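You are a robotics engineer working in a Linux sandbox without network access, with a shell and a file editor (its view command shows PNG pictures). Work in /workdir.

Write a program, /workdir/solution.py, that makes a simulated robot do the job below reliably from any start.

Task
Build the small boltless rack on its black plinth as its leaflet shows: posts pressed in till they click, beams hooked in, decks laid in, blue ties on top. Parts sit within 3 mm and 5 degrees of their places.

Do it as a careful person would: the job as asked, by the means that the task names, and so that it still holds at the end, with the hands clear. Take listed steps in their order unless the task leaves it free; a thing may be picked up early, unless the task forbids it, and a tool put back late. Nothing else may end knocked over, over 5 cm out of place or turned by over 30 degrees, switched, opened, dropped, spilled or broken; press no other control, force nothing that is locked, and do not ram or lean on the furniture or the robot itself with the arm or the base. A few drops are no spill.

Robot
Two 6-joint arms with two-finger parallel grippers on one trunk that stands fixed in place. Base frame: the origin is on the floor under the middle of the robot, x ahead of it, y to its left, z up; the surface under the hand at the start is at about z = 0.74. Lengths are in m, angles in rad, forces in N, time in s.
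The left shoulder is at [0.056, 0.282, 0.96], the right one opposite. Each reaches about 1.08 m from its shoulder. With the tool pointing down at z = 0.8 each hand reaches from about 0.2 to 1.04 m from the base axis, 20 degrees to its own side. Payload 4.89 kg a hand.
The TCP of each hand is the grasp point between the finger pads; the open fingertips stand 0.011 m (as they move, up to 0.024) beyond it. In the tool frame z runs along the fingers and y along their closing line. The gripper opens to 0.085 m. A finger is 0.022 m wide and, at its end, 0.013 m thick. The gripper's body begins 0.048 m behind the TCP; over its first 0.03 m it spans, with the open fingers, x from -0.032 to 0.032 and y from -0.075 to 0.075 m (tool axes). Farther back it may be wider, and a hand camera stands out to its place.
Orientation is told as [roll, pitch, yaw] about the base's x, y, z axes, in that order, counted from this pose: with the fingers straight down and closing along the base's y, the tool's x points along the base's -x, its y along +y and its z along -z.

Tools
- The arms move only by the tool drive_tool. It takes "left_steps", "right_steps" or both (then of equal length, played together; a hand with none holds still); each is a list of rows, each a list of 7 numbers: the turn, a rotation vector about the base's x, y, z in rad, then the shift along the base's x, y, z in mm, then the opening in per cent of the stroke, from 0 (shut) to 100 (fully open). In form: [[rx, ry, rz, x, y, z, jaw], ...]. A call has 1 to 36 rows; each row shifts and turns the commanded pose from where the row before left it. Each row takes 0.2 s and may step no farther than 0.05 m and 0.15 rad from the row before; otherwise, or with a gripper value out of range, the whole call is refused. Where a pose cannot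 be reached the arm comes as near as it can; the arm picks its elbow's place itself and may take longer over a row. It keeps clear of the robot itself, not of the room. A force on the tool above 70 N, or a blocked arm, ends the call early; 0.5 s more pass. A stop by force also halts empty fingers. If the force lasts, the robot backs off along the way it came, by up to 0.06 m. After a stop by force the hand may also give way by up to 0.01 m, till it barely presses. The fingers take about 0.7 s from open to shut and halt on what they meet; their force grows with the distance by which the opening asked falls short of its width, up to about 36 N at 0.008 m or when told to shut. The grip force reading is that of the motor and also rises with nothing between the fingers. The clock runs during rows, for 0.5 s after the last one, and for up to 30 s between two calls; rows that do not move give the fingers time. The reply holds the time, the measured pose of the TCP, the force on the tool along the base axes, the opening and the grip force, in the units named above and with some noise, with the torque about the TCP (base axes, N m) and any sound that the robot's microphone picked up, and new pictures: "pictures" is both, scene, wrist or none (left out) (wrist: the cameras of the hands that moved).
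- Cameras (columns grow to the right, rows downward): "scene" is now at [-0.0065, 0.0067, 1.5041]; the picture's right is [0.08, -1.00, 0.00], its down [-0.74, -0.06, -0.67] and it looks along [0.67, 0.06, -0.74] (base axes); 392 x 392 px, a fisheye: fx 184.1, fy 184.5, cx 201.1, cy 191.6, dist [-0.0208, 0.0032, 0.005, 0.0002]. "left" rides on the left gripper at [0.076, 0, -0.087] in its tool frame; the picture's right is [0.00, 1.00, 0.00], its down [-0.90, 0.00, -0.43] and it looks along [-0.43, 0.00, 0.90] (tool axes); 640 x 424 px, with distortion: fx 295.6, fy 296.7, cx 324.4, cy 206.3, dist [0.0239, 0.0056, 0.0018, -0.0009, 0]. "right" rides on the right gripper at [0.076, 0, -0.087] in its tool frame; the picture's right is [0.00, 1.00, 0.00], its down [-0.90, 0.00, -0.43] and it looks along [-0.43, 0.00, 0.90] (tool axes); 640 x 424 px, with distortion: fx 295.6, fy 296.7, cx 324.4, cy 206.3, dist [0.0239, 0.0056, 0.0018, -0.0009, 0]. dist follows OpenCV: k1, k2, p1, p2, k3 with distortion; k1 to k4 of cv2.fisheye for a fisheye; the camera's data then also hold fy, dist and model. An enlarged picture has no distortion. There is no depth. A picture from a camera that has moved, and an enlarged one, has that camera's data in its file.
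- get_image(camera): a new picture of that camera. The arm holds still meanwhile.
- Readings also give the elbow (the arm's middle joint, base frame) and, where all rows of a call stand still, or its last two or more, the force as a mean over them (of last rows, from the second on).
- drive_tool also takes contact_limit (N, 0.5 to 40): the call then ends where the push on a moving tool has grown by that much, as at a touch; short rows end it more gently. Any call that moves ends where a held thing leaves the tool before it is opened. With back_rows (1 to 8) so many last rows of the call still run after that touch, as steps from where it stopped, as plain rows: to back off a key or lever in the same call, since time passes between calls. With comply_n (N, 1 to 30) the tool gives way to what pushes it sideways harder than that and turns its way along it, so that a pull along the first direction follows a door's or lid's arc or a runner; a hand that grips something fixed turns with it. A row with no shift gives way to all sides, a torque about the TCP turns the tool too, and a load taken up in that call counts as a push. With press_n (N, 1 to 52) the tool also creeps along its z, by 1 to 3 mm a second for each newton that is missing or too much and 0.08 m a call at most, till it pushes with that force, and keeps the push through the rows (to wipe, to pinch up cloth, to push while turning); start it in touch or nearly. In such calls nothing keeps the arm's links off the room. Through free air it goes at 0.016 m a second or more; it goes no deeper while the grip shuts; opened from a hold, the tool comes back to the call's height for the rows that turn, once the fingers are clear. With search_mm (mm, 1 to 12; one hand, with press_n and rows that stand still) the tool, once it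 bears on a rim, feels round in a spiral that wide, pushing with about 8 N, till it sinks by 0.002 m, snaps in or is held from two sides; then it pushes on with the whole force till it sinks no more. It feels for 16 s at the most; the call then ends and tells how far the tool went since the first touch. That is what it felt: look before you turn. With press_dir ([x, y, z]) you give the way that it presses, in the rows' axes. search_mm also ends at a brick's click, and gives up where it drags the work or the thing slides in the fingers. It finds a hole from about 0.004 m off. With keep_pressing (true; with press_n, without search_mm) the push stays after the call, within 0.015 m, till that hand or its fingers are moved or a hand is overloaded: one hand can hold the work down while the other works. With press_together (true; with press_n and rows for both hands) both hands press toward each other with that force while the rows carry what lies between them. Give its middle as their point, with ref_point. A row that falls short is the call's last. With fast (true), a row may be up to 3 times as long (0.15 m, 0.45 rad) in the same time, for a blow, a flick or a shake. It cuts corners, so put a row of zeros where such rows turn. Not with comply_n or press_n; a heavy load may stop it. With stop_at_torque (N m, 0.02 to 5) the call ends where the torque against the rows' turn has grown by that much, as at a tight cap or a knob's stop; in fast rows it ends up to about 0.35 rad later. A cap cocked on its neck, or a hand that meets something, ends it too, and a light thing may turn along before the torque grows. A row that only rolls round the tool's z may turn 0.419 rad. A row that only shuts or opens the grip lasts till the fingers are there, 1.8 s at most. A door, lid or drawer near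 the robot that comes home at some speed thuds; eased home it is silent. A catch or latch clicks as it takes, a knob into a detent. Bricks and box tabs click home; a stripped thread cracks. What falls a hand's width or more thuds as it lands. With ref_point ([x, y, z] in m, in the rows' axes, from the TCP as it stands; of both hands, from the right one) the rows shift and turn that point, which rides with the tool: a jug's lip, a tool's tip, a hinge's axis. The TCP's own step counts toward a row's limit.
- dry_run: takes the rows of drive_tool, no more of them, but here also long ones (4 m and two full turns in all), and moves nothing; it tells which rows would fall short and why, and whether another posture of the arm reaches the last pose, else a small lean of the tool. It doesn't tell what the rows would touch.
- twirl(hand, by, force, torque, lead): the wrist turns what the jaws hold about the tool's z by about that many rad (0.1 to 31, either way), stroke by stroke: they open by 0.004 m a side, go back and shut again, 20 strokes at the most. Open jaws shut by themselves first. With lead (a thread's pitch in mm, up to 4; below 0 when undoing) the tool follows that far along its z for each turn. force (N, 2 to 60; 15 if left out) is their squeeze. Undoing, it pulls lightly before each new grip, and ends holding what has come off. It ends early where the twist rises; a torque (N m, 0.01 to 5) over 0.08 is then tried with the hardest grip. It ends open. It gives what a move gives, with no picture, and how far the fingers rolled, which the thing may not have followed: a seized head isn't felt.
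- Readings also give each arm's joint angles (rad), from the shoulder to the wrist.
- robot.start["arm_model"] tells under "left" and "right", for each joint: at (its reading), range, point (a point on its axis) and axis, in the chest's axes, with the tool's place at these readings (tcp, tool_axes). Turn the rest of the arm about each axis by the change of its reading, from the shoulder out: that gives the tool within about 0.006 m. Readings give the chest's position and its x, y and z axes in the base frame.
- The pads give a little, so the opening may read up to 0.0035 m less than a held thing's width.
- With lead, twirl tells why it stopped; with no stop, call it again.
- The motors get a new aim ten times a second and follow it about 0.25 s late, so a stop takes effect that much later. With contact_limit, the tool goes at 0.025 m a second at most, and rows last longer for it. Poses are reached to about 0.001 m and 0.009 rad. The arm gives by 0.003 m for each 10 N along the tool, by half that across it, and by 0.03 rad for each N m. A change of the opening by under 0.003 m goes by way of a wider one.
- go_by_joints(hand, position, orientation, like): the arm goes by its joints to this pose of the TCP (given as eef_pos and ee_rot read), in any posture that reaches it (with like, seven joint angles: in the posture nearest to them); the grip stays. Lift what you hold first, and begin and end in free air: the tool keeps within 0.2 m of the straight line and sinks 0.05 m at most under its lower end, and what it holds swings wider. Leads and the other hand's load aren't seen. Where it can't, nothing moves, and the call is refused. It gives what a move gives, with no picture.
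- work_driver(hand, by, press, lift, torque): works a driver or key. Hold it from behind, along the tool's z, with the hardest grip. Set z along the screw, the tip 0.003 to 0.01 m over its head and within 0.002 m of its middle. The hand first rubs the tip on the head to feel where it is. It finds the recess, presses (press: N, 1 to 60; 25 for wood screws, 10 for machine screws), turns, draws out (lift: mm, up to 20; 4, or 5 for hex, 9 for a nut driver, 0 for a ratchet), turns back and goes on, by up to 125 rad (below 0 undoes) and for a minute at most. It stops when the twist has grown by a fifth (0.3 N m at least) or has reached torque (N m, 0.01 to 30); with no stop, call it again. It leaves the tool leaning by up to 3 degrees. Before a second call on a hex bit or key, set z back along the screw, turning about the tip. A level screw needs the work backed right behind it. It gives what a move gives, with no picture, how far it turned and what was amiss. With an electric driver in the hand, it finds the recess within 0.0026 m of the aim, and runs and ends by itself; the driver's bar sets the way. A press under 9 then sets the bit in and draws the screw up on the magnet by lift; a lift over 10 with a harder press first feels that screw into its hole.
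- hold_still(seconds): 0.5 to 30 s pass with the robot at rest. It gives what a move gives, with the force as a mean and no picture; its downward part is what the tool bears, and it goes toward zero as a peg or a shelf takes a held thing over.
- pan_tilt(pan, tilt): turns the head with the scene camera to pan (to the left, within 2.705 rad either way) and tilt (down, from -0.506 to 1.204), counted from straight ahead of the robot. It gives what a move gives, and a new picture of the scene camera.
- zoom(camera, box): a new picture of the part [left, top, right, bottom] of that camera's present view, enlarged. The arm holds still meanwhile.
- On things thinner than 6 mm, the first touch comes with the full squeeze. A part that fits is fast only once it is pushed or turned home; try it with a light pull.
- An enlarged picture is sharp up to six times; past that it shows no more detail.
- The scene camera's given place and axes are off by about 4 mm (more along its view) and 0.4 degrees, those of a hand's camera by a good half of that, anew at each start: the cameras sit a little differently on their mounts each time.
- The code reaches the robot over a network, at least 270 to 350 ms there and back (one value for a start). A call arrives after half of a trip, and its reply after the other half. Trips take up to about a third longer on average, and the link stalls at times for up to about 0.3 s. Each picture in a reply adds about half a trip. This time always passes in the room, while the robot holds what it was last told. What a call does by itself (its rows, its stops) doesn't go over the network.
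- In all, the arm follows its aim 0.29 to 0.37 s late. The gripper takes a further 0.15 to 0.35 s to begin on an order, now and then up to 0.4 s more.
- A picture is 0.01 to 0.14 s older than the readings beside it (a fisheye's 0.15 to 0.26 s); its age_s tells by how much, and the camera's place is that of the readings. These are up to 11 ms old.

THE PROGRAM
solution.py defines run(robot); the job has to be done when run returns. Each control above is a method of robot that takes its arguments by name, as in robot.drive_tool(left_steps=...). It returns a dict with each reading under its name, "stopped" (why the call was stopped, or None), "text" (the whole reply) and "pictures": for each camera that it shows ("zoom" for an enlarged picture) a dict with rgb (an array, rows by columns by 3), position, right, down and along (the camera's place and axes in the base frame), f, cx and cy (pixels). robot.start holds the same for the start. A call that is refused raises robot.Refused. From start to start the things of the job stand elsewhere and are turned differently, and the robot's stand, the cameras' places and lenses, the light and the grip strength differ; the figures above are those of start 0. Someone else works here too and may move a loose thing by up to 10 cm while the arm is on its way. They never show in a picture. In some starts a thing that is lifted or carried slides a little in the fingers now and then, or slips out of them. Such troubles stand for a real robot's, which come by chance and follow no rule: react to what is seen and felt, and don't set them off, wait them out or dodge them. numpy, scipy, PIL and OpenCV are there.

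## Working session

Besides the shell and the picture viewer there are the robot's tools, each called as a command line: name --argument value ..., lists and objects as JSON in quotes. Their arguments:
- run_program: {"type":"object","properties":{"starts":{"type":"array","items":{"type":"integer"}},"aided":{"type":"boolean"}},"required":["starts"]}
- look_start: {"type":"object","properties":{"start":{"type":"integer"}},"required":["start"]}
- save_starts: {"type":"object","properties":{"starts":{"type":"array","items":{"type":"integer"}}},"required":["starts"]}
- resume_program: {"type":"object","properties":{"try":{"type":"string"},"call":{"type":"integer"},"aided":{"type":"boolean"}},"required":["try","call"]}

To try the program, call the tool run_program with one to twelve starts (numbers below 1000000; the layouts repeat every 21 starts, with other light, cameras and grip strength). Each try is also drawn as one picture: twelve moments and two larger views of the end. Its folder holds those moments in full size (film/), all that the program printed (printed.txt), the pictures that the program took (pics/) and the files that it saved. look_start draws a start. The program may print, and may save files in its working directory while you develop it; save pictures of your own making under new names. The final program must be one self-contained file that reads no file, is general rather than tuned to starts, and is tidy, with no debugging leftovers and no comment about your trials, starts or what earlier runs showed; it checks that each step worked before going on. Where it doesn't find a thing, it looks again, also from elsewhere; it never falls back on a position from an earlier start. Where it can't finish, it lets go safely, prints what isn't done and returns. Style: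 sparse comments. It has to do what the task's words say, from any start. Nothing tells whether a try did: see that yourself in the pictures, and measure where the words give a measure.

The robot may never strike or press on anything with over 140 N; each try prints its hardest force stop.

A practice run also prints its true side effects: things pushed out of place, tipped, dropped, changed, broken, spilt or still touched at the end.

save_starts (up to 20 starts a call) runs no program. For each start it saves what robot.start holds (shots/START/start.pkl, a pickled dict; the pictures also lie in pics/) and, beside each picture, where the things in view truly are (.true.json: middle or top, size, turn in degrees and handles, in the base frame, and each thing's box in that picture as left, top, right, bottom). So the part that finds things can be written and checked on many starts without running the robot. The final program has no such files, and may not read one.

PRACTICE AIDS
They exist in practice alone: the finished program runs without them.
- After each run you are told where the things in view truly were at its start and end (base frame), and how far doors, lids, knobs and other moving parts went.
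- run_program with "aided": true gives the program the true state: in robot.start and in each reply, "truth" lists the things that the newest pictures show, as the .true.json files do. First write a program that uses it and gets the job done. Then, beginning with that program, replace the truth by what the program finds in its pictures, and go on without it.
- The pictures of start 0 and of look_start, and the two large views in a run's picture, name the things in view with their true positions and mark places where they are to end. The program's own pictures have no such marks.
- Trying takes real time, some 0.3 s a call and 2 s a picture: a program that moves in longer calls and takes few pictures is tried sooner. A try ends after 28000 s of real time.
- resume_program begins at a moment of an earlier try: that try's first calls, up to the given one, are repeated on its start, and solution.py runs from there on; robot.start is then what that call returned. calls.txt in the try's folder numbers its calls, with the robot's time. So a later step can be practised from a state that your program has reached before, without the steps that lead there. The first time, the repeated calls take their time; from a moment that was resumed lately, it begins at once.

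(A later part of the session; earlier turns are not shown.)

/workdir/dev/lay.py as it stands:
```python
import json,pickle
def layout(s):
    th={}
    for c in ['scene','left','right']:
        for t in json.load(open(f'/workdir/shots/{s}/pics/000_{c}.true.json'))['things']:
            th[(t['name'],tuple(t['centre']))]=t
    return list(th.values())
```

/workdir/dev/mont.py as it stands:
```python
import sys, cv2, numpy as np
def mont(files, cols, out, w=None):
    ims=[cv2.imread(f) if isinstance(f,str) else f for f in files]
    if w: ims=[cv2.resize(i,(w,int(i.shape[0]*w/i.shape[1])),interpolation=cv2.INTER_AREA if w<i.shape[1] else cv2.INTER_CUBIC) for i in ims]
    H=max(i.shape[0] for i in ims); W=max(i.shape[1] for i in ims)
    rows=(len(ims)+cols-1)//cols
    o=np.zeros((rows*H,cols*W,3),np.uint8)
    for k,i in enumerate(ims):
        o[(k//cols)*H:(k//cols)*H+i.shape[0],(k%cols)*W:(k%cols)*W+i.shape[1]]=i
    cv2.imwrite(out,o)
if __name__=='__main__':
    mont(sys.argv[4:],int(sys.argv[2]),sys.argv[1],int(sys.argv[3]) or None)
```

```bash
cd /workdir; cat src/70_find.py src/75_moves.py src/78_plan.py; cat dev/tools.py
```

```text
# ---------------------------------------------------------------- finding the parts

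LONG_AXES = {'plinth': X, 'post': Z, 'beam': X, 'deck': X, 'tie': Y}
VOXEL = 5 * MM


def grid(*axes):
    return np.stack(np.meshgrid(*axes, indexing='ij'), -1)


def table_tone(views, centre):
    """The warmest of the common pale colours round this spot of the work surface."""
    spots = centre + grid(np.arange(-0.24, 0.24, 0.012), np.arange(-0.24, 0.24, 0.012), [0]).reshape(-1, 3)
    found = []
    for view in views:
        uv, inside = view.project(spots)
        found.append(tones(sample(cv2.blur(view.rgb, (3, 3)), uv[inside & ~view.hidden(spots)])))
    found = np.concatenate(found)
    trials = found[::len(found) // 400 + 1]
    alike = cdist(trials / [1, 1, 8], found / [1, 1, 8]) < 0.03
    coolness = trials[:, 1] - trials[:, 0]
    counts = alike.sum(1) * ramp(coolness, -0.6, -0.45) * np.exp(-7 * np.maximum(coolness, -0.35))
    return np.median(found[alike[counts.argmax()]], 0)


def rod(axis, middle, length, girths):
    """Points along a slim part, and rows of points beside it and beyond its ends."""
    along, *across = np.roll(np.eye(3), -axis, 0)
    rows = [np.outer(np.linspace(-0.4, 0.4, 5) * length, along) + s * g * a for s in SIGNS for g, a in zip(girths, across)]
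    ends = np.outer([-1, -1, 1, 1, 1], along) * (length / 2 + 11)
    return [(middle + p) * MM for p in (np.outer(np.linspace(-0.48, 0.48, 16) * length, along), np.concatenate(rows + [ends]))]


def plate(length, width, height):
    """Points within the rim of a flat part, and rows of points round it."""
    line, half = np.linspace(-0.8, 0.8, 5), np.array([length, width, 0]) / 2
    rim = np.concatenate([np.c_[line, s + 0 * line, 0 * line][:, order] for s in SIGNS for order in ([0, 1, 2], [1, 0, 2])])
    return [(height * Z + p) * MM for p in (np.r_[rim * (half - 6), rim[::2] * half / 2], rim * (half + 7))]


CORES = {'plinth': plate(260, 140, 14), 'deck': plate(180, 114, 10), 'post': rod(2, 102.5 * Z, 205, (22, 22)),
         'beam': rod(0, 20 * Z, 203, (15, 20)), 'tie': rod(1, 14 * Z, 130, (22, 21))}


class Votes:
    """For each voxel of a block, the share of the views in which it has the colour of each kind of part."""

    def __init__(self, views, corner, size, barred=()):
        cells = grid(*(np.arange(1.5 * VOXEL, s, 4 * VOXEL) for s in size))
        coarse = apply(corner, cells.reshape(-1, 3))
        fine = grid(*[(np.arange(4) - 1.5) * VOXEL] * 3).reshape(-1, 3) @ corner[:3, :3].T
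        wanted = distance_to(barred, coarse[:, None], 0) > 0
        total = np.zeros((len(coarse), 64, len(KINDS) + 1), np.float32)
        weight = np.full((len(coarse), 64, 1), 0.3, np.float32)
        for view in views:
            seen = view.project(coarse)[1] & wanted
            seen[seen] = ~view.hidden(coarse[seen])
            uv, inside = view.project(coarse[seen, None] + fine)
            total[seen] += view.likeness(uv) * inside[..., None]
            weight[seen] += inside[..., None]
        votes = (total / weight).reshape(cells.shape[:3] + (4, 4, 4, -1)).transpose(6, 0, 3, 1, 4, 2, 5)
        votes = votes.reshape(-1, *4 * np.array(cells.shape[:3]))
        self.corner, self.bare = corner, votes[-1, :, :, 0] > 0.55
        self.votes = dict(zip(KINDS, votes))

    def score(self, kind, poses):
        """How well the part's colour fills it, and not its surroundings, in each pose."""
        inner, outer = (ndimage.map_coordinates(self.votes[kind], apply(inverse(self.corner) @ poses, p).T / VOXEL, order=1)
                        for p in CORES[kind])
        sides = (outer ** 2).reshape(-1, 5, len(poses)).mean(1)
        return inner.mean(0) ** 2 - 0.6 * sides.mean(0) - 0.3 * sides.max(0)

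    def best_apart(self, kind, poses, count, apart):
        poses = poses[np.argsort(-self.score(kind, poses))[:3000]]
        axes, middles = poses[:, :3, :3] @ LONG_AXES[kind], apply(poses, SHAPES[kind].middle[None])[:, 0]
        kept, left = [], np.ones(len(poses), bool)
        while left.any() and len(kept) < count:
            i = left.argmax()
            kept.append(i)
            away = middles - middles[i]
            away -= 0.8 * np.outer(away @ axes[i], axes[i])
            left &= np.linalg.norm(away, axis=1) + 0.05 * np.linalg.norm(np.cross(axes, axes[i]), axis=1) > apart
        return poses[kept]

    def guesses(self, kind, count, rng, tries=30000):
        """The best poses for a kind of part: drawn at random round the votes, then improved by trial."""
        middle, inner, votes = SHAPES[kind].middle, CORES[kind][0], self.votes[kind] ** 2
        flat = kind in ('plinth', 'deck')
        chance = np.maximum(votes - (0 if flat else ndimage.uniform_filter(votes, 13)), 0).astype(float) ** 3 + 1e-12
        if kind != 'post':
            chance[:, :, 8:] *= 0.05
        seeds = np.c_[np.unravel_index(rng.choice(chance.size, tries, p=chance.ravel() / chance.sum()), chance.shape)]
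        tilts = rng.choice([0, 0, 0, 90, 90, *range(55, 90, 5)], tries) * DEG * (kind == 'post')
        R = turn(np.outer(rng.uniform(0, 2 * np.pi, tries), Z)) @ turn(np.outer(tilts, X))
        poses = pose(apply(self.corner, seeds * VOXEL) - (R @ rng.choice(inner, tries)[..., None])[..., 0], R)
        poses[rng.random(tries) < {'plinth': 1, 'deck': 0.8}.get(kind, 0), 2, 3] = TABLE_Z
        freedom = np.array([0, 0, 1, 1, 1, 0]) if kind == 'plinth' else 1
        for keep, size in zip((200, 160, 120, 80, 80, 60, 60, 40, 40), (1, 1, 1, 0.6, 0.6, 0.4, 0.4, 0.25, 0.15)):
            poses = np.repeat(self.best_apart(kind, poses, keep, 0.012), 40, 0)
            steps = rng.normal(size=(len(poses), 6)) * (rng.random((len(poses), 6)) < 0.5) * freedom * size
            steps[::40] = 0
            axes = poses[:, :3, :3] @ LONG_AXES[kind] * (not flat)
            spin, shift = (s + k * axes * dot(axes, s)[:, None] for s, k in zip(np.split(steps, 2, 1), (-1, 2.5)))
            R = turn(0.07 * spin) @ poses[:, :3, :3]
            poses = pose(apply(poses, middle[None])[:, 0] + 0.005 * shift - R @ middle, R)
            poses = poses[self.score(kind, poses).reshape(-1, 40).argmax(1) + np.arange(0, len(poses), 40)]
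        return self.best_apart(kind, poses, count, 0.02)


def variants(kind, T):
    """The ways a part may lie along the line that its colour fills."""
    core = CORES[kind][0].mean(0)
    along = T[:3, :3] @ LONG_AXES[kind]
    if kind == 'deck':
        return []
    if kind == 'post' and abs(along[2]) > 0.9:
        foot = apply(T, core) - core
        foot[2] = np.clip(foot[2], TABLE_Z, TABLE_Z + 18 * MM)
        return [flat_pose(*foot, heading(T[:, 0]) + yaw * DEG) for yaw in range(0, 180, 30)]
    aside = unit(np.cross(Z, along))
    up = np.cross(along, aside)
    lying = {'post': [np.c_[aside, up, along], np.c_[-aside, up, -along]], 'beam': [np.c_[along, aside, up]],
             'tie': [np.c_[-aside, along, up]]}[kind]
    rolls = np.arange(4) * (45 if kind == 'post' else 90) * DEG
    return [pose(apply(T, core) - R @ core, R) for R in (turn(along * roll) @ R for R in lying for roll in rolls)]


def levelled(part):
    """Takes out a tilt that is only noise; tells whether the part stands level."""
    tilt = np.cross(part.pose[:3, 2], Z)
    stands = part.pose[2, 2] > np.cos((2.5 if part.kind in ('post', 'deck') else 12) * DEG) and abs(part.pose[2, 0]) < 0.04
    if stands:
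        part.pose = turned(part.pose, unit(tilt) * np.arcsin(np.linalg.norm(tilt)), part.middle)
    return stands


def best_fit(kind, poses, views, reaches, freedom, others):
    """Fits the edges from each of these poses; gives the part that the views bear out best."""
    tried = [Part(kind, T) for T in poses]
    for part in tried:
        fit([part], views, reaches, freedom, others)
    return max(tried, key=lambda p: edge_support(p, views, others)[0] + 0.1 * (p.pose[2, 2] > 0.99))


def resting(part):
    return on_table(part) if part.kind == 'plinth' else level(part) if levelled(part) else free(part)


def pin_down(guess, views, others, stages=((9, 6, 4), (6, 4, 3), (5, 4, 3, 2))):
    """The exact pose of a part that is known roughly."""
    kind, T, others = guess.kind, guess.pose, [p for p in others if p is not guess]
    views = [v for v in views if v.project(apply(T, CORES[kind][0]))[1].mean() > 0.2]
    for reaches in stages:
        along = T[:3, :3] @ LONG_AXES[kind]
        poses = [shifted(T, s * 9 * MM * along) for s in (0, -1, 1)] + variants(kind, T)
        T = best_fit(kind, poses, views, reaches, resting, others).pose
    return Part(kind, min((T, T @ HALF_TURN), key=lambda twin: gap(twin, guess.pose)[1]))


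def contrast(part, views, others):
    """How much more the part has its colour than what is seen on either side of it."""
    inner, found = apply(part.pose, CORES[part.kind][0]), [np.zeros(12)]
    for view in views:
        aside = unit(np.cross(part.pose[:3, :3] @ LONG_AXES[part.kind], inner - view.pose[:3, 3]))
        uv, inside = view.project(inner + np.multiply.outer([0, -1, 1], aside * (0.125 if part.kind == 'deck' else 0.021)))
        likeness = view.likeness(uv)[..., KINDS.index(part.kind)]
        found.append((likeness[0] - 0.8 * likeness[1:].max(0))[inside.all(0) & ~view.hidden(inner, others)])
    return np.concatenate(found).mean()


def merit(part, views, others):
    others = [p for p in others if p is not part]
    return edge_support(part, views, others)[0] + 0.4 * min(contrast(part, views, others), 0.5)


def overlap(part, others):
    inner = apply(part.pose, CORES[part.kind][0])
    return np.mean(distance_to([p.solid for p in others], inner[:, None], 0) < 3 * MM) > 0.3


def find_plinth(views, rng):
    votes = Votes(views, pose((0.42, -0.55, TABLE_Z + 9 * MM)), (0.8, 1.05, 0.02))
    T = votes.guesses('plinth', 1, rng)
    if votes.score('plinth', T)[0] < 0.3:
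        return None
    return Part('plinth', T[0] @ (HALF_TURN if T[0, 0, 1] < 0 else np.eye(4)))


def find_parts(views, votes, known, wanted, rng):
    """Looks for the wanted kinds of part, apart from those that are known."""
    found = list(known)
    for kind in ('deck', 'beam', 'tie', 'post'):
        merits, enough = {}, len(found) + wanted[kind]
        guesses = [Part(kind, T) for T in votes.guesses(kind, 30, rng)] if wanted[kind] else []
        guesses = [guess for guess in guesses if not overlap(guess, found)]
        for guess in sorted(guesses, key=lambda p: -contrast(p, views, found) - votes.score(kind, p.pose[None])[0])[:9]:
            sure = found + [p for p in merits if merits[p] > 0.55]
            if len(sure) < enough and not overlap(guess, sure):
                part = pin_down(guess, views, sure)
                if not overlap(part, sure):
                    merits[part] = merit(part, views, sure)
        for part in sorted(merits, key=merits.get, reverse=True):
            if merits[part] > 0.42 and len(found) < enough and not overlap(part, found):
                found.append(part)
    return found[len(known):]


# ---------------------------------------------------------------- moving about and looking

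PARKED_EYE = np.array([0.50, 0.46, 1.17])
UNSEEN = Shape([box(1600, (-450, 400), (0, 235))], 1e3)


def corners(low, high):
    return np.array(list(itertools.product(*zip(low, high))))


def backed_off(tool, share=1.0):
    return shifted(tool, -share * BACK_OFF * tool[:3, 2])


def camera_poses(eye, target, rolls):
    """Tool poses that put the camera at the eye, with the target well clear of the fingers in the picture."""
    along = unit(target - eye)
    right = unit(np.cross(Z, along * [1, 1, 0] + 1e-4 * X))
    C = pose(eye, np.c_[right, np.cross(along, right), along])
    return C @ pose(rotation=turn(np.outer(rolls, Z)) @ turn(-9 * DEG * X)) @ inverse(CAMERA_IN_TOOL)


class Worker:
    """Moves the arms among the things that are known."""

    def __init__(self, robot):
        self.rig = Rig(robot)
        self.rng = np.random.default_rng(0)
        self.rack, self.built, self.loose, self.unseen = None, [], [], True

    def rack_solids(self, slots):
        return [(SHAPES['plinth'], self.rack.pose)] + [(SHAPES[s.kind], self.rack.pose @ s.pose) for s in slots]

    def solids(self, arm):
        other = self.rig.other(arm)
        return ([p.solid for p in self.loose if p is not arm.load] + (self.rack_solids(self.built) if self.rack else []) +
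                [other.body.balls(other.tool) + [0, 0, 0, 0.004]])

    @property
    def zones(self):
        if self.rack is None:
            return [(UNSEEN, flat_pose(0.9, 0, TABLE_Z, -90 * DEG))]
        return [(BACKDROP, self.rack.pose)] + [(UNSEEN, self.rack.pose)] * self.unseen

    def travel(self, arm, goal):
        path = PathFinder(arm.body, arm.aim, goal, self.solids(arm), self.zones).path(self.rng)
        if path is None:
            raise Trouble(f'no free way for the {arm.name} arm')
        arm.trail = []
        stop = arm.follow(path, still=1)
        self.check_load(arm)
        if stop:
            raise Trouble(f'the {arm.name} arm was stopped: {stop}')
        arm.trail = [goal]

    def glide(self, arm, goal):
        """A straight, careful move that is noted, so that the hand can go back the same way."""
        stop = arm.slide(goal, 6 * MM, contact_limit=5, still=1)
        self.check_load(arm)
        if stop:
            raise Trouble(f'the {arm.name} hand was stopped: {stop}')
        arm.trail.append(goal)

    def withdraw(self, arm):
        while arm.trail:
            arm.slide(arm.trail.pop(), 4 * MM, contact_limit=12, still=1)

    def check_load(self, arm):
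        if arm.load and arm.width < 1.5 * MM:
            part, arm.load = arm.load, None
            self.loose.remove(part)
            arm.trail = [backed_off(arm.aim)]
            raise Trouble(f'the {part.kind} slipped out of the fingers')

    def park(self, arm):
        """Draws the arm back to where it is out of the way and its camera watches the rack."""
        target = (self.rack.pose[:3, 3] if self.rack else np.array([0.85, 0, TABLE_Z])) + 0.1 * Z
        goal = camera_poses(PARKED_EYE * [1, arm.side, 1], target, [0])[0]
        if gap(arm.aim, goal)[0] > 0.02 or gap(arm.aim, goal)[1] > 0.1:
            self.travel(arm, goal)
        if arm.opening < STROKE:
            arm.set_jaws(STROKE)

    def look_from(self, arm, eye, target):
        """A picture of the target from the eye, or from as near to it as the arm gets."""
        home = PARKED_EYE * [1, arm.side, 1] + 0.05 * Z
        for share in np.arange(0, 1, 0.1):
            poses = camera_poses(eye + share * (home - eye), target, np.arange(-180, 180, 15) * DEG)
            room = arm.body.room(poses, self.solids(arm), self.zones)
            poses = poses[(room > [0.04, 0.02, 0.015]).all(1)]
            if len(poses):
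                self.travel(arm, poses[np.argmin(poses[:, 2, 2] + 0.12 * poses[:, 0, 0])])
                return arm.look()
        return arm.look()


# ---------------------------------------------------------------- choosing what to move

Transfer = namedtuple('Transfer', 'cost arm part grasp width way_out way_in slot')
STEPS = rack_steps()
SLOTS = [slot for step in STEPS for slot in step]
HOPELESS = 25


def blocked(kind, poses, solids):
    """Whether a part would run into one of the solids along these poses."""
    poses = np.concatenate([between(A, B, 8 * MM) for A, B in zip(poses, poses[1:])])
    return distance_to(solids, apply(poses, CORES[kind][0]), 0).min() < 2 * MM


def hindmost(slots):
    return [s for s in slots if not any(other.behind(s) for other in slots)]


def resting_poses(kind):
    """The ways a part can lie on a level surface, with its middle over the origin."""
    rolls = [turn(LONG_AXES[kind] * quarter * 90 * DEG) for quarter in {'deck': [0], 'beam': [0, 1, 3]}.get(kind, range(4))]
    turns = [np.eye(3)] + [turn(90 * DEG * X) @ R for R in rolls[::2]] if kind == 'post' else rolls
    shape = SHAPES[kind]
    return np.array([pose(-(R @ shape.middle) * [1, 1, 0] - Z * (shape.points @ R[2]).min(), R) for R in turns])


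class Planner(Worker):
    def rates(self, part, ways, built, loose):
        """For each arm, the costs and ways of all grasps at one end of a transfer."""
        others = [p.solid for p in loose if p is not part]
        ways = [way._replace(cost=way.cost + HOPELESS * blocked(part.kind, way.poses, others)) for way in ways]
        return [best_rates(arm.side, GRASPS[part.kind], ways, self.rack_solids(built) + others, self.zones)
                for arm in self.rig.arms]

    def cheapest(self, part, picks, places, slot=None):
        grasps = GRASPS[part.kind]
        costs = np.array([pick[0] + place[0] for pick, place in zip(picks, places)]) + grasps.costs + part.shunned
        a, i = np.unravel_index(costs.argmin(), costs.shape)
        return Transfer(min(costs[a, i], HOPELESS), self.rig.arms[a], part, grasps.poses[i], grasps.widths[i],
                        picks[a][1][i], places[a][1][i], slot)

    def pick_cost(self, part, built, loose):
        rates = self.rates(part, ways_out(part), built, loose)
        return min(HOPELESS, *(np.min(costs + GRASPS[part.kind].costs) for costs, _ in rates))

    def open_slots(self, kind):
        return [s for s in SLOTS if s.kind == kind and s not in self.built]

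    def state_before(self, slot):
        """What will be built, and what of other kinds will still lie about, when it is this slot's turn."""
        earlier = SLOTS[:SLOTS.index(slot)]
        later_kinds = {s.kind for s in SLOTS if s not in earlier} - {slot.kind}
        return {*self.built, *earlier}, [p for p in self.loose if p.kind in later_kinds]

    def later_costs(self, parts, slots):
        """What it will cost to bring each of the parts to each of the slots."""
        costs = np.zeros((len(parts), len(slots)))
        for j, slot in enumerate(slots if len(parts) > 1 else ()):
            state = self.state_before(slot)
            places = self.rates(parts[0], ways_in(slot, self.rack.pose), *state)
            for i, part in enumerate(parts):
                costs[i, j] = self.cheapest(part, self.rates(part, ways_out(part), *state), places).cost
        return costs

    def at_risk(self, step):
        """Parts of other kinds that this step would put out of reach."""
        near = [p for p in self.loose if p.kind != step[0].kind and np.linalg.norm(p.middle - self.rack.middle) < 0.33]
        after = [self.pick_cost(p, self.built + step, []) for p in near]
        return [p for p, cost in zip(near, after) if cost > 10 and cost > self.pick_cost(p, self.built, []) + 4]

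    def hindrance(self, risky, built, loose):
        return sum(self.pick_cost(p, self.built + built, loose) - self.pick_cost(p, self.built, []) for p in risky)

    def cost_without(self, blocker, transfer):
        part, loose = transfer.part, [p for p in self.loose if p is not blocker]
        ends = ways_out(part), ways_in(transfer.slot, self.rack.pose)
        return self.cheapest(part, *(self.rates(part, ways, self.built, loose) for ways in ends)).cost

    def next_transfer(self, step):
        """The best move for the open slots of a step, bearing in mind the parts that come after."""
        parts, slots = [p for p in self.loose if p.kind == step[0].kind], self.open_slots(step[0].kind)
        if not parts:
            raise Trouble(f'no loose {step[0].kind} is to be seen')
        later, risky, options = self.later_costs(parts, slots), self.at_risk(step), []
        harm = {s: self.hindrance(risky, [s], []) for s in hindmost(step)}
        for i, part in enumerate(parts):
            picks = self.rates(part, ways_out(part), self.built, self.loose)
            relief = self.hindrance(risky, [], [part])
            for slot in harm:
                places = self.rates(part, ways_in(slot, self.rack.pose), self.built, self.loose)
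                transfer = self.cheapest(part, picks, places, slot)
                rest = np.delete(np.delete(later, i, 0), slots.index(slot), 1)
                total = 0.9 * transfer.cost + rest[linear_sum_assignment(rest)].sum() + harm[slot] - relief
                options.append((total + 999 * (transfer.cost == HOPELESS), transfer))
        transfer = min(options, key=lambda option: option[0])[1]
        first = [(p, HOPELESS) for p in risky if harm[transfer.slot] > 2 or len(step) == 1]
        first += [(p, cost - 2) for p, cost in [*zip(parts, later.min(1)), (transfer.part, transfer.cost)] if cost > 12]
        if transfer.cost == HOPELESS:
            ends = [transfer.part.middle, (self.rack.pose @ transfer.slot.pose)[:3, 3]]
            near = sorted(self.loose, key=lambda p: cdist([p.middle], ends).min())[:5]
            first += [(p, HOPELESS) for p in near if self.cost_without(p, transfer) < HOPELESS]
        for part, least in first:
            detour = self.detour(part, least, part in parts)
            if detour:
                return detour
        if transfer.cost == HOPELESS:
            raise Trouble(f'no way to bring a {transfer.slot.kind} to its place')
        return transfer

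    def free_spots(self, part, rests, briefly):
        """Poses in which the part can rest on bare table, the handiest first; for a short while also on the plinth."""
        count, corner, shape = 6000, self.votes.corner, part.shape
        room = ndimage.distance_transform_edt(self.votes.bare) * VOXEL
        places = apply(corner, self.rng.random((count, 3)) * [*room.shape, 0] * VOXEL) * [1, 1, 0] + TABLE_Z * Z
        on_plinth = np.arange(count) < 40 * briefly
        places[on_plinth] = apply(self.rack.pose, self.rng.uniform(-1, 1, (on_plinth.sum(), 3)) * [0.03, 0.02, 0] + PLINTH_TOP * MM * Z)
        poses = pose(places, turn(np.outer(self.rng.uniform(0, 2 * np.pi, count), Z))) @ self.rng.choice(rests, count)
        under = apply(inverse(corner) @ poses, shape.points[::9]).T[:2] / VOXEL
        poses = poses[on_plinth | (ndimage.map_coordinates(room, under, order=1).min(0) > 0.009)]
        solids = self.rack_solids(self.built) + [p.solid for p in self.loose if p is not part]
        poses = poses[distance_to(solids, apply(shifted(poses, 8 * MM * Z), shape.points[::3]), 0) > 7 * MM]
        return poses[np.argsort(poses[:, 0, 3] - 20 * poses[:, 2, 3] + self.rng.uniform(0, 0.3, len(poses)))]

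    def detour(self, part, least, briefly):
        """A transfer to a free spot from which the part can be built in, if that costs less than the given least."""
        picks, best = self.rates(part, ways_out(part), self.built, self.loose), None
        states = [(self.state_before(s), s) for s in self.open_slots(part.kind)]
        onward = [(state, self.rates(part, ways_in(slot, self.rack.pose), *state)) for state, slot in states]
        rests = resting_poses(part.kind)
        for T in self.free_spots(part, rests[1:] if part.kind == 'post' else rests[:1], briefly)[:70]:
            ways = [Way([T, shifted(T, LIFT * Z)])]
            transfer = self.cheapest(part, picks, self.rates(part, ways, self.built, self.loose))
            if transfer.cost < least:
                cost = transfer.cost + min(self.cheapest(Part(part.kind, T), self.rates(part, ways, *state), places).cost
                                           for state, places in onward)
                if cost < least:
                    best, least = transfer, cost
        return best

    def onward(self, arm, slots):
        """Where the load can go as it is held: into one of these slots, or else onto a free spot."""
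        part, grasp = arm.load, inverse(arm.held)
        held = SimpleNamespace(poses=grasp[None], widths=np.array([arm.width]))
        options = [(way, slot) for slot in slots if slot.kind == part.kind for way in ways_in(slot, self.rack.pose)]
        options += [(Way([T, shifted(T, LIFT * Z)], 8 + 3 * T[0, 3]), None)
                    for T in self.free_spots(part, resting_poses(part.kind), True)[:300]]
        solids = self.solids(arm)[:-1]
        costs = [rate(arm.side, held, way, solids, self.zones)[0] + way.cost for way, _ in options]
        if not np.isfinite(costs).any():
            raise Trouble(f'no place to put the {part.kind} down')
        return Transfer(min(costs), arm, part, grasp, arm.width, None, *options[np.argmin(costs)])

    def shun(self, transfer):
        """Makes the grasps that are like this one dearer."""
        moves = inverse(transfer.grasp) @ GRASPS[transfer.part.kind].poses
        alike = (moves[:, 0, 0] > 0.95) & (moves[:, 1, 1] > 0.95) & (np.linalg.norm(moves[:, :3, 3], axis=1) < 0.02)
        transfer.part.shunned = transfer.part.shunned + 2.5 * alike
import os; os.environ['OMP_NUM_THREADS']=os.environ['OPENBLAS_NUM_THREADS']='1'
import sys,pickle,glob,time
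sys.path.insert(0,'/workdir/dev')
from mont import mont
from lay import layout
def load(*nums):
    g={}
    for f in sorted(glob.glob('/workdir/src/*.py')):
        if not nums or int(f.split('/')[-1][:2])<=nums[0]: exec(compile(open(f).read(),f,'exec'),g)
    return g
import numpy as np,cv2
np.set_printoptions(precision=3,suppress=True,linewidth=180)
def overlay(g,view,parts,k=2,crop=None,gam=0.7):
    im=(255*(view.rgb[:,:,::-1]/255.)**gam).astype(np.uint8)
    im=cv2.resize(im,None,fx=k,fy=k,interpolation=cv2.INTER_CUBIC)
    for p in parts:
        e=g['Edges'](view,p,parts); uv,o=e.uv,e.outline
        for (u,v),oo in zip((uv+0.5)*k-0.5,o): cv2.circle(im,(int(u*16),int(v*16)),12,(0,255,0) if oo else (255,0,255),-1,cv2.LINE_AA,4)
    if crop: im=im[crop[1]*k:crop[3]*k,crop[0]*k:crop[2]*k]
    return im
def true_parts(g,things):
    out=[]
    for t in things:
        k=t['name'].split()[-1]
        if k in g['SHAPES']:
            T=g['flat_pose'](*t['centre'][:2],t['foot_top_z'][0],np.radians(t['yaw']))
            p=g['Part'](k,T); p.truth=t; out.append(p)
    return out
def ppose(T):
    from scipy.spatial.transform import Rotation
    return '%s %s'%(np.round(T[:3,3]*1000,2),np.round(Rotation.from_matrix(T[:3,:3]).as_euler('xyz',degrees=True),2))
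def unpack(g,items):
    cams={'scene':g['Camera'](0.005,0.007),'left':g['Camera'](0.0025,0.004),'right':g['Camera'](0.0025,0.004)}; out=[]
    for d in items:
        v=object.__new__(g['View']); v.camera=cams[d['who']]; v.who=d['who']
        v.screens=[(g['hand_outline'](w),T) for w,T in d['hands']]; v.balls=d['balls']
        v.given,v.focal,v.centre,v.lens,v.fisheye=d['given'],d['focal'],d['centre'],d['lens'],d['fisheye']
        v.rgb=d['rgb'].astype(np.float32); v.size=np.array(v.rgb.shape[1::-1]); v.slopes={}; v.colours=None
        v.camera.saved=d['err']; out.append(v)
    return out,cams
def survey_data(g,s):
    S,tr=pickle.load(open(glob.glob(f'/workdir/runs/01[134]_start{s}/survey.pkl')[0],'rb'))
    V,cams=unpack(g,S); parts=[]
    for t in tr:
        k=t['name'].split()[-1]
        if k in g['SHAPES']:
            R=g['turn'](g['Z']*np.radians(t['yaw']))@g['turn'](g['X']*np.radians(t['tilt'])*(t['tilt']>20))
            p=g['Part'](k,g['pose'](np.array(t['centre'])-R@g['SHAPES'][k].middle,R)); p.truth=t
            if k=='plinth' and p.pose[0,1]<0: p.pose=p.pose@g['HALF_TURN']
            parts.append(p)
    return V,cams,parts,tr
def unpack2(g,items):
    cams={}; out=[]
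    for d in items:
        if d['who'] not in cams:
            c=g['Camera'](0.005,0.007) if d['who']=='scene' else g['Camera'](0.0025,0.004)
            c.error=d['expected'].copy(); c.settle(); c.error=d['err'].copy(); c.table_tone=d['tone']; cams[d['who']]=c
        v=object.__new__(g['View']); v.camera=cams[d['who']]; v.who=d['who']
        v.screens=[(g['Shape'](b,1e3),T) for b,T in d['screens']]; v.balls=d['balls']
        v.given,v.focal,v.centre,v.lens,v.fisheye=d['given'],d['focal'],d['centre'],d['lens'],d['fisheye']
        v.rgb=d['rgb'].astype(np.float32); v.size=np.array(v.rgb.shape[1::-1]); v.slopes={}; v.colours=None
        out.append(v)
    return out,cams
class FakeArm:
    def __init__(s,g,side,tool,width,load):
        s.g,s.side,s.tool,s.width,s.load=g,side,tool,width,load; s.aim=tool; s.name='left' if side>0 else 'right'
        s.held=g['inverse'](tool)@load.pose if load else None
    @property
    def body(s): return s.g['Body'](s.side,s.width,s.load and (s.load.shape,s.held))
class FakeRig:
    def other(s,arm): return s.arms[arm is s.arms[0]]
def state(g,run,n):
    f=glob.glob(f'/workdir/runs/{run}/v{n:03d}.pkl')[0]; d=pickle.load(open(f,'rb'))
    b=object.__new__(g['Builder']); b.rng=np.random.default_rng(0); b.unseen=False
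    b.rack=g['Part']('plinth',d['rack'][0]); b.set_built([s for s in g['SLOTS'] if s.name in d['rack'][1]])
    b.loose=[g['Part'](k,T) for k,T in d['loose']]
    b.rig=FakeRig(); b.rig.arms=[FakeArm(g,s,T,w,None if l is None else b.loose[l]) for s,(T,w,l) in zip((1,-1),d['arms'])]
    V,cams=unpack2(g,d['views']); b.extra=d.get('extra')
    return b,V
```

```bash
cd /workdir; grep -v -E "nudge|press|call" runs/020_start21/log.txt | cut -c1-230 | tail -90; cat dev/ov.py
```

```text
  301 703 measure [0.7 1.4 -0.0|0.2 -0.1 0.2] [0.2 -0.5 0.0|0.0 0.0 -0.2] 0.65 0.53 v32
  306 710 measure [-0.4 -0.5 0.5|-0.1 0.0 -0.1] [0.1 0.3 0.0|-0.0 -0.0 0.0] 0.70 0.54 v33
  311 719 measure [0.2 0.2 -0.8|-0.1 -0.1 0.0] [-0.2 -0.2 0.0|-0.0 -0.0 -0.0] 0.73 0.53 v34
  317 729 measure [-0.1 0.0 -0.2|0.1 0.1 -0.0] [-0.3 -0.1 0.0|-0.0 -0.0 -0.0] 0.69 0.50 v35
  317 729 height -0.09
  322 737 placed False  v36
  322 737 misfit lower deck [0.4 -0.2 -0.1|-0.0 0.1 -0.1] 0.68 653.20
322 737 transfer upper far beam right cost 2.5 from [765.5 -84.7 748.4|-0.0 -0.0 90.1] grasp [32.3 0.0 34.2|-0.0 -144.0 -0.0] twist 0 lean 0 tool [948.2 -106.4 941.0|29.1 27.6 -89.7]
  327 755 prelook [-1.6 -0.6 -1.5|0.0 0.0 -0.1] 0.70 v37
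  336 779 measure [-0.3 -0.6 3.6|-1.2 0.0 -0.2] [-0.3 1.1 0.0|-0.0 -0.0 -0.1] 0.81 0.51 v38
  342 788 measure [0.1 -0.1 -0.6|-0.1 0.1 -0.1] [-0.2 -0.0 0.0|-0.0 -0.0 0.0] 0.83 0.53 v39
  351 803 measure [0.8 0.1 0.2|-0.4 -0.1 0.2] [-0.0 -0.4 0.0|-0.0 -0.0 -0.0] 0.78 0.49 v40
  362 822 measure [-1.3 -0.5 0.3|-0.5 -0.2 -0.2] [0.1 0.0 0.0|-0.0 -0.0 0.0] 0.83 0.51 v41
  362 822 height 0.47
  376 858 placed False  v42
  376 858 misfit upper far beam [3.1 -2.6 1.4|-0.3 0.1 0.2] 0.66 391.60
TROUBLE 376 the upper far beam does not sit right
  396 915 misfit far right post [-0.1 1.7 -0.8|0.1 0.1 0.1] 0.44 680.20
  396 915 misfit near right post [-0.2 0.3 -0.5|-0.1 0.1 0.2] 0.46 1051.20
  396 915 misfit far left post [0.7 -0.6 -0.0|-0.3 -0.3 -0.2] 0.44 855.00
  396 915 misfit near left post [-0.9 -0.7 0.2|-0.2 0.2 0.2] 0.44 1260.40
  396 915 misfit lower far beam [-0.3 0.0 0.0|0.0 -0.1 -0.1] 0.29 112.80
  396 915 misfit lower near beam [1.0 -1.2 1.3|0.0 0.0 -0.2] 0.57 564.40
  396 915 misfit lower deck [0.1 -0.6 0.2|-0.2 -0.1 -0.3] 0.45 1654.40
  396 915 misfit upper far beam [-1.5 -0.4 0.4|0.0 0.2 -0.2] 0.59 699.20
  396 915 survey {} {'deck': 1, 'beam': 1, 'tie': 2} 8 v43
396 915 transfer upper near beam right cost 0.3 from [728.4 -84.4 748.6|-0.0 -0.0 90.2] grasp [2.3 0.0 33.3|179.3 0.0 -15.7] twist 0 lean 0 tool [846.2 -70.8 940.2|7.6 -8.0 86.8]
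  401 936 prelook [-0.9 -1.3 -0.8|-0.0 0.0 -0.0] 0.65 v44
  410 957 measure [0.4 0.1 1.3|-0.4 -0.2 -0.1] [1.5 1.1 -0.0|-0.0 -0.0 -0.1] 0.77 0.54 v45
  416 966 measure [-0.1 -0.2 -0.4|-0.7 -0.1 0.0] [0.0 -0.0 -0.0|0.0 -0.0 0.0] 0.72 0.54 v46
  426 982 measure [0.1 -0.5 0.6|-0.2 0.3 0.3] [-0.1 0.1 -0.0|-0.0 -0.0 -0.1] 0.76 0.55 v47
  440 1006 measure [-0.6 -0.4 -0.1|-0.4 0.1 0.0] [0.3 -0.1 -0.0|-0.0 -0.0 0.1] 0.81 0.53 v48
  440 1006 height 0.29
  453 1039 placed False  v49
  453 1039 misfit upper near beam [-1.0 -0.3 0.3|-0.2 -0.1 -0.0] 0.81 428.20
453 1039 transfer upper deck right cost 0.3 from [701.1 -324.5 740.5|-0.0 0.0 -84.3] grasp [0.0 -18.3 39.2|-122.0 122.0 10.7] twist 0 lean 0 tool [880.4 -71.2 965.5|-0.3 -10.0 -3.0]
  458 1050 prelook [0.3 -0.3 1.2|-0.0 0.0 -0.1] 0.63 v50
  466 1068 measure [-0.5 -1.1 0.0|-0.1 -0.0 0.2] [-0.4 -0.9 0.0|0.0 0.0 0.0] 0.65 0.56 v51
  471 1075 measure [-0.2 -0.2 -0.3|-0.0 0.1 -0.0] [-0.1 -0.1 -0.0|0.0 -0.0 0.0] 0.69 0.55 v52
  477 1085 measure [0.2 0.5 0.5|0.2 -0.1 0.0] [0.0 0.1 -0.0|0.0 -0.0 0.0] 0.67 0.54 v53
  477 1085 height 0.19
  482 1095 placed False  v54
  482 1095 misfit upper deck [0.0 -0.3 0.1|-0.1 0.0 0.1] 0.65 688.60
482 1095 transfer left tie left cost 0.8 from [753.0 124.0 740.1|0.0 -0.0 13.3] grasp [0.0 5.9 32.2|116.4 116.4 -20.5] twist 0 lean 0 tool [897.7 38.7 981.6|-0.5 -20.0 -3.0]
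  489 1117 prelook [-0.5 0.5 0.1|-0.0 0.0 0.0] 0.71 v55
  499 1138 measure [-0.6 0.8 1.0|0.1 0.6 -0.2] [-0.6 -0.3 -0.0|0.0 -0.0 -0.0] 0.74 0.59 v56
  507 1149 measure [0.0 0.0 -0.1|0.1 0.2 0.0] [-0.1 -0.1 -0.0|0.0 -0.0 0.0] 0.78 0.59 v57
  518 1167 measure [-0.1 0.3 0.1|0.3 0.4 0.3] [0.2 0.1 -0.0|-0.0 -0.0 0.0] 0.77 0.59 v58
  518 1167 height 1.27
  530 1192 placed False  v59
  530 1192 misfit left tie [0.3 -0.1 0.9|0.1 -0.9 -0.1] 0.74 293.60
530 1192 transfer right tie right cost 0.6 from [673.2 180.7 740.1|-0.0 -0.0 174.1] grasp [0.0 3.0 33.0|122.0 122.0 -10.7] twist 0 lean 0 tool [888.7 -180.3 982.4|-0.3 -10.0 -2.9]
  537 1212 prelook [-1.1 -0.8 -1.4|0.0 -0.0 0.2] 0.62 v60
  546 1232 measure [0.8 4.2 1.8|-0.2 -0.5 0.4] [0.6 0.5 -0.0|0.0 0.0 -0.1] 0.73 0.55 v61
  552 1240 measure [-0.5 0.1 -0.4|0.0 -0.1 -0.1] [0.0 0.1 -0.0|-0.0 0.0 -0.1] 0.72 0.55 v62
  560 1254 measure [0.2 -0.0 -0.1|0.2 -0.1 0.0] [-0.0 -0.1 -0.0|-0.0 0.0 0.0] 0.74 0.58 v63
  560 1254 height 1.01
  572 1280 placed False  v64
  572 1280 misfit right tie [-0.1 -0.2 1.0|0.2 0.4 0.1] 0.72 341.20
  592 1334 misfit far right post [-0.1 2.2 -1.4|0.1 0.2 0.0] 0.37 402.80
  592 1334 misfit near right post [-0.2 -0.7 -0.2|-0.3 0.1 0.2] 0.45 938.80
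  592 1334 misfit far left post [1.0 -1.0 -1.0|-0.4 -0.2 0.0] 0.44 565.60
  592 1334 misfit near left post [-0.3 -0.7 0.2|-0.0 -0.0 0.1] 0.42 1005.60
  592 1334 misfit lower far beam [0.0 0.7 -0.5|-0.0 -0.0 -0.0] 0.51 18.20
  592 1334 misfit lower near beam [-1.2 -1.0 0.8|0.0 -0.0 -0.2] 0.58 547.60
  592 1334 misfit lower deck [0.1 0.4 -0.8|-0.3 -0.2 -0.1] 0.44 814.00
  592 1334 misfit upper far beam [-0.2 1.2 -0.8|-0.0 -0.1 -0.1] 0.38 68.20
  592 1334 misfit upper near beam [-1.2 -0.6 0.6|-0.1 -0.1 -0.3] 0.56 566.00
  592 1334 misfit upper deck [0.0 0.1 -0.0|-0.0 -0.1 -0.0] 0.44 1475.00
  592 1334 misfit left tie [-0.2 0.2 0.2|-0.2 -0.1 -0.0] 0.62 870.80
  592 1334 misfit right tie [0.7 0.7 0.1|0.1 -0.3 -0.2] 0.55 777.20
  592 1334 survey {'post': 1} {'post': 1} 11 v65
592 1334 transfer far right post right cost 5.0 from [562.7 -557.0 767.6|-0.0 -0.0 109.3] grasp [18.0 0.0 130.4|155.9 0.0 -90.0] twist 0 lean 0 tool [943.3 -201.4 886.8|45.2 -47.6 78.3]
  597 1375 prelook [3.4 -2.9 -22.1|-0.0 -0.0 -68.8] 0.18 v66
TROUBLE 597 the post is not where it was
  618 1432 misfit near right post [0.0 -0.0 -0.5|-0.1 0.0 0.2] 0.49 847.40
  618 1432 misfit far left post [0.3 -0.4 -0.2|-0.1 -0.1 0.1] 0.47 517.40
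  618 1432 misfit near left post [-0.2 -0.6 -0.0|-0.1 -0.1 0.3] 0.42 1144.20
  618 1432 misfit lower far beam [0.5 0.4 -0.5|-0.0 0.0 0.0] 0.14 88.60
  618 1432 misfit lower near beam [0.1 0.3 -0.5|0.0 0.0 -0.1] 0.62 570.20
  618 1432 misfit lower deck [0.1 1.9 1.3|-0.5 0.1 -0.1] 0.41 1077.80
  618 1432 misfit upper far beam [0.1 0.1 -0.6|0.0 0.0 -0.0] 0.25 135.80
  618 1432 misfit upper near beam [-0.6 0.4 -0.3|0.0 0.1 0.1] 0.66 515.80
  618 1432 misfit upper deck [0.1 -0.5 0.3|-0.1 -0.1 -0.0] 0.48 1461.60
  618 1432 misfit left tie [-0.3 -0.1 0.7|-0.4 0.1 -0.1] 0.57 968.60
  618 1432 misfit right tie [0.3 0.2 0.4|0.2 -0.3 -0.2] 0.58 762.80
  618 1432 survey {'post': 1, 'beam': 1, 'deck': 1} {'beam': 1, 'post': 1} 9 v67
618 1432 transfer far right post right cost 1.9 from [561.5 -626.2 767.5|-0.0 0.0 179.1] grasp [9.4 0.0 59.4|166.3 0.0 -68.9] twist 0 lean 0 tool [943.8 -192.9 815.8|34.0 -35.8 82.2]
  623 1474 prelook [0.9 11.1 -10.5|0.0 0.0 -17.1] 0.15 v68
TROUBLE 623 the post is not where it was
from tools import *
g=load(); globals().update(g)
run=sys.argv[1]; ims=[]
for n in map(int,sys.argv[2:]):
    b,V=state(g,run,n)
    for v in V: ims.append(cv2.resize(overlay(g,v,[b.rack,*b.loose],2),None,fx=0.5*640/v.size[0]*1.0,fy=0.5*640/v.size[0]*1.0,interpolation=cv2.INTER_AREA)[:520])
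mont(ims,3,'dev/m.png')
```

```bash
cd /workdir; grep -E "misfit|survey|TROUBLE|placed" runs/020_start24/log.txt | cut -c1-200; echo; grep -v -E "nudge|press" runs/020_start29/log.txt | cut -c1-230 | tail -40
```

```text
  23 57 survey {'post': 4, 'beam': 4, 'deck': 2, 'tie': 2} {'deck': 2, 'beam': 4, 'tie': 2, 'post': 4} 0 v0
  54 146 placed True heard: snap v4
  54 146 misfit far left post [0.6 -0.1 -0.6|-0.0 -0.2 -0.2] 0.60 421.20
  84 210 placed True heard: snap v8
  84 210 misfit far right post [-0.1 -0.4 -0.2|-0.2 0.0 0.1] 0.60 524.40
  119 282 placed True heard: snap v12
  119 282 misfit near right post [-0.3 -0.2 -0.2|-0.1 0.1 -0.2] 0.56 485.00
  145 337 placed True heard: snap v16
  145 337 misfit near left post [0.6 -0.1 -0.1|-0.1 0.1 -0.2] 0.52 258.00
  200 461 placed False  v22
  200 461 misfit lower far beam [0.4 0.4 -0.1|0.1 0.0 0.1] 0.70 376.00
  253 573 placed False  v28
  253 573 misfit lower near beam [-0.5 -0.1 0.1|-0.2 0.1 0.0] 0.74 410.00
  290 646 placed False  v34
  290 646 misfit lower deck [0.2 0.3 0.1|0.1 0.1 -0.2] 0.63 641.40
  341 758 placed False  v40
  341 758 misfit upper far beam [0.0 -0.0 0.3|-0.0 0.0 0.2] 0.68 393.40
  396 868 placed False  v46
  396 868 misfit upper near beam [0.2 -0.2 0.3|0.0 -0.0 0.0] 0.73 421.00
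  430 936 placed False  v51
  430 936 misfit upper deck [-0.1 -0.7 0.2|-0.2 0.0 0.1] 0.64 669.00
  474 1031 placed False  v56
  474 1031 misfit left tie [0.6 0.1 1.2|-0.0 -0.6 -0.3] 0.61 311.60
  516 1113 placed False  v61
  516 1113 misfit right tie [0.2 0.4 1.0|-0.0 -0.6 -0.1] 0.61 307.60
  536 1168 misfit far left post [0.2 -0.8 -0.6|-0.2 0.0 0.1] 0.45 526.20
  536 1168 misfit far right post [-0.6 0.5 -1.2|-0.2 0.1 -0.1] 0.40 642.20
  536 1168 misfit near right post [-0.7 0.3 -1.1|-0.0 0.0 0.1] 0.46 1081.20
  536 1168 misfit near left post [0.2 -0.6 0.0|-0.1 -0.1 0.1] 0.43 851.20
  536 1168 misfit lower far beam [0.6 0.9 0.2|-0.0 -0.0 -0.0] 0.17 108.40
  536 1168 misfit lower near beam [-0.4 0.4 -0.6|0.0 -0.0 -0.0] 0.72 476.40
  536 1168 misfit lower deck [-0.7 1.9 1.7|-0.6 0.2 -0.1] 0.43 1125.00
  536 1168 misfit upper far beam [1.1 0.3 0.1|0.0 0.0 0.1] 0.23 127.00
  536 1168 misfit upper near beam [-0.0 0.5 -0.6|0.0 0.1 0.0] 0.79 391.20
  536 1168 misfit upper deck [0.3 -0.3 -0.1|-0.1 -0.1 0.0] 0.49 1483.40
  536 1168 misfit left tie [0.5 -0.1 0.9|-0.0 0.0 -0.3] 0.53 939.20
  536 1168 misfit right tie [-0.4 0.9 0.4|0.1 -0.5 -0.3] 0.56 741.00
  536 1168 survey {'beam': 1, 'deck': 1} {} 10 v62
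TROUBLE 536 no loose beam is to be seen
  555 1248 misfit far left post [0.3 -1.5 -0.0|-0.5 -0.0 0.1] 0.40 589.40
  555 1248 misfit far right post [-0.0 0.5 -1.3|0.0 0.1 -0.1] 0.39 752.40
  555 1248 misfit near right post [-0.3 -0.2 -0.9|-0.1 0.0 0.0] 0.44 1093.80
  555 1248 misfit near left post [-0.3 -0.3 -0.1|-0.0 -0.2 0.2] 0.46 975.40
  555 1248 misfit lower near beam [-0.3 0.3 -0.6|-0.1 -0.1 -0.1] 0.41 1006.40
  555 1248 misfit upper far beam [0.3 0.2 -0.6|0.0 -0.0 -0.0] 0.25 136.00
  555 1248 misfit upper near beam [-0.1 0.2 -0.3|0.1 -0.0 -0.1] 0.76 478.60
  555 1248 misfit upper deck [0.1 -0.4 -0.3|-0.0 -0.2 -0.1] 0.48 1654.00
  555 1248 misfit left tie [0.4 -0.0 0.8|-0.1 -0.2 -0.1] 0.58 933.20
  555 1248 misfit right tie [0.0 0.3 0.5|-0.0 -0.3 -0.5] 0.56 947.60
  555 1248 survey {'beam': 1, 'deck': 1} {'beam': 1} 10 v63
TROUBLE 555 no way to bring a beam to its place
  574 1323 misfit far left post [-0.1 -1.2 -0.3|-0.5 0.0 0.0] 0.41 605.40
  574 1323 misfit far right post [0.2 -0.2 -0.5|-0.2 0.1 -0.0] 0.37 709.20
  574 1323 misfit near right post [-0.1 -0.0 -0.8|0.0 0.0 -0.1] 0.46 1083.40
  574 1323 misfit near left post [-0.2 -0.4 -0.3|-0.2 -0.1 0.2] 0.44 937.80
  574 1323 misfit lower near beam [-0.3 0.5 -1.0|-0.1 -0.0 -0.0] 0.42 931.40
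  574 1323 misfit upper far beam [0.2 0.5 -0.5|0.0 -0.0 0.1] 0.23 135.00
  574 1323 misfit upper near beam [0.1 0.4 -0.5|0.1 0.1 0.1] 0.75 299.40
  574 1323 misfit upper deck [0.0 -0.3 -0.4|-0.1 -0.2 0.0] 0.50 1349.60
  574 1323 misfit left tie [0.2 0.0 0.7|-0.1 -0.0 0.0] 0.56 882.60
  574 1323 misfit right tie [0.0 0.5 0.4|-0.2 -0.1 -0.3] 0.59 843.40
  574 1323 survey {'beam': 1, 'deck': 1} {} 10 v64
TROUBLE 574 no loose beam is to be seen
  594 1406 misfit far left post [0.0 -1.1 0.2|-0.3 0.0 0.1] 0.42 617.60
  594 1406 misfit far right post [0.5 -0.1 -1.0|-0.1 -0.1 -0.1] 0.41 756.80
  594 1406 misfit near right post [-0.4 -0.2 -0.9|-0.1 0.1 0.0] 0.46 982.20
  594 1406 misfit near left post [-0.3 -0.2 -0.2|-0.1 -0.1 0.2] 0.45 983.40
  594 1406 misfit lower near beam [-0.4 0.5 -1.0|-0.1 0.0 0.0] 0.41 847.00
  594 1406 misfit upper far beam [0.1 0.1 -0.8|0.0 -0.1 0.0] 0.25 126.20
  594 1406 misfit upper near beam [-0.0 0.5 -0.6|0.1 0.0 0.0] 0.73 424.20
  594 1406 misfit upper deck [0.1 -0.3 -0.2|-0.0 -0.3 -0.0] 0.50 1527.00
  594 1406 misfit left tie [0.3 -0.2 0.8|-0.3 -0.4 -0.1] 0.58 872.20
  594 1406 misfit right tie [0.2 0.5 0.5|0.1 -0.4 -0.4] 0.56 851.20
  594 1406 survey {'beam': 1, 'deck': 1} {} 10 v65
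TROUBLE 594 no loose beam is to be seen
  613 1483 misfit far left post [0.5 -0.6 0.1|-0.2 -0.2 0.1] 0.40 597.40
  613 1483 misfit far right post [0.1 -0.1 -1.0|-0.2 0.0 -0.1] 0.39 719.80
  613 1483 misfit near right post [-0.4 -0.2 -0.8|-0.2 0.0 0.0] 0.46 1156.80
  613 1483 misfit near left post [-0.4 -0.2 -0.6|-0.1 -0.0 0.1] 0.41 959.80
  613 1483 misfit lower near beam [-0.1 0.2 -0.6|-0.0 -0.0 -0.0] 0.40 965.00
  613 1483 misfit upper far beam [-0.8 0.6 -0.9|0.0 -0.1 0.0] 0.22 109.60
  613 1483 misfit upper near beam [-0.1 0.3 -0.5|0.0 0.0 -0.1] 0.74 448.20
  613 1483 misfit upper deck [-0.1 -0.3 -0.4|0.0 -0.3 0.0] 0.50 1507.20
  613 1483 misfit left tie [0.3 -0.1 0.7|-0.1 -0.4 -0.0] 0.58 1025.20
  613 1483 misfit right tie [-0.2 0.7 0.2|0.0 -0.6 -0.3] 0.57 797.20
  613 1483 survey {'beam': 1, 'deck': 1} {} 10 v66
TROUBLE 613 no loose beam is to be seen

  120 310 measure [-1.1 -3.5 -3.3|-0.3 0.0 0.2] [0.3 0.3 0.0|-0.0 0.0 -0.2] 0.54 0.61 v12
  125 316 measure [0.1 0.3 0.1|0.0 -0.1 0.0] [-0.1 0.0 0.0|-0.0 0.0 -0.0] 0.56 0.63 v13
    call 130 drive_tool stopped in row 17 (left hand): the force on the tool changed by as much as was asked; the commanded pose now lies on the row's line, as far along as the tool got heard: snap
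  130 328 height 0.19
  135 334 placed True heard: snap v14
  135 334 misfit near left post [0.0 -0.8 -0.0|-0.3 -0.1 0.1] 0.56 439.20
135 334 transfer near right post right cost 0.0 from [743.0 66.0 740.5|0.0 -0.0 81.1] grasp [0.0 0.0 201.5|127.3 127.3 0.0] twist 0 lean 0 tool [817.3 -166.3 957.7|0.0 -0.0 0.7]
  142 355 prelook [0.2 -0.6 -0.3|-0.0 -0.0 -1.5] 0.45 v15
  150 371 measure [0.6 1.2 -0.2|-0.4 0.0 -0.7] [0.3 -0.3 0.0|0.0 -0.0 0.0] 0.51 0.55 v16
  157 380 measure [-0.5 0.5 0.2|0.1 0.1 -0.2] [-0.1 0.0 0.0|0.0 0.0 -0.0] 0.55 0.56 v17
    call 162 drive_tool stopped in row 17 (right hand): the force on the tool changed by as much as was asked; the commanded pose now lies on the row's line, as far along as the tool got heard: snap
  162 392 height 0.06
  167 399 placed True heard: snap v18
  167 399 misfit near right post [-0.0 0.2 -0.1|0.2 -0.1 -0.3] 0.51 491.40
167 399 transfer lower far beam right cost 2.2 from [622.4 -49.2 740.8|-0.0 -0.0 -94.1] grasp [17.4 0.0 32.7|177.3 -0.0 31.3] twist 0 lean 4 tool [917.6 -37.8 869.9|18.7 12.7 -87.6]
  172 425 prelook [-0.4 -0.4 0.8|0.0 -0.0 -0.2] 0.79 v19
  182 449 measure [1.2 -0.7 -1.4|-0.6 0.0 -0.3] [0.1 0.0 0.0|-0.0 -0.0 0.0] 0.81 0.56 v20
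  188 457 measure [0.1 -0.2 -0.1|-0.3 -0.2 0.2] [-0.0 0.2 0.0|-0.0 -0.0 0.0] 0.82 0.53 v21
  195 470 measure [-0.3 -0.0 -0.3|-0.6 -0.0 -0.2] [-0.0 -0.0 0.0|-0.0 -0.0 -0.0] 0.79 0.52 v22
  204 486 measure [0.9 -0.3 -0.3|-0.6 0.3 -0.2] [0.0 -0.2 0.0|-0.0 -0.0 0.0] 0.82 0.54 v23
  204 486 height 0.18
  217 516 placed False  v24
  217 516 misfit lower far beam [-0.5 -0.4 0.2|0.3 -0.1 -0.1] 0.74 398.80
217 516 transfer lower near beam right cost 0.7 from [764.5 -85.3 749.1|-0.0 -0.0 89.8] grasp [2.3 0.0 33.3|-0.0 -170.0 -0.0] twist 0 lean 0 tool [814.7 -58.5 870.8|7.8 7.9 -89.0]
  222 538 prelook [2.7 1.1 1.7|-0.0 -0.0 -0.1] 0.63 v25
  231 559 measure [-2.8 1.1 -1.7|0.6 -0.2 -0.5] [0.9 1.1 -0.0|0.0 -0.0 -0.1] 0.84 0.55 v26
  237 567 measure [-0.6 -0.2 0.1|-0.6 0.2 -0.1] [-0.1 0.1 -0.0|0.0 -0.0 -0.0] 0.84 0.58 v27
  247 584 measure [0.6 -0.4 -0.3|-0.5 -0.3 -0.1] [-0.0 0.0 -0.0|0.0 -0.0 0.1] 0.78 0.59 v28
  261 608 measure [-0.2 0.1 -0.0|-0.3 -0.1 0.3] [0.2 -0.1 -0.0|0.0 -0.0 -0.0] 0.84 0.59 v29
  261 608 height 0.20
  276 643 placed False  v30
  276 643 misfit lower near beam [-0.8 -0.7 0.7|-0.4 0.4 0.2] 0.80 433.20
276 643 transfer lower deck right cost 0.0 from [708.7 -326.8 740.8|0.0 0.0 65.5] grasp [0.0 2.3 39.2|122.0 122.0 -10.7] twist 0 lean 0 tool [864.8 -56.2 895.7|0.1 -10.0 0.7]
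  281 655 prelook [13.5 -0.1 -1.6|-0.0 -0.0 0.8] 0.04 v31
TROUBLE 281 the deck is not where it was
TROUBLE 283 no free way for the right arm
TROUBLE 283 no free way for the right arm
TROUBLE 283 no free way for the right arm
TROUBLE 283 no free way for the right arm
TROUBLE 283 no free way for the right arm
```

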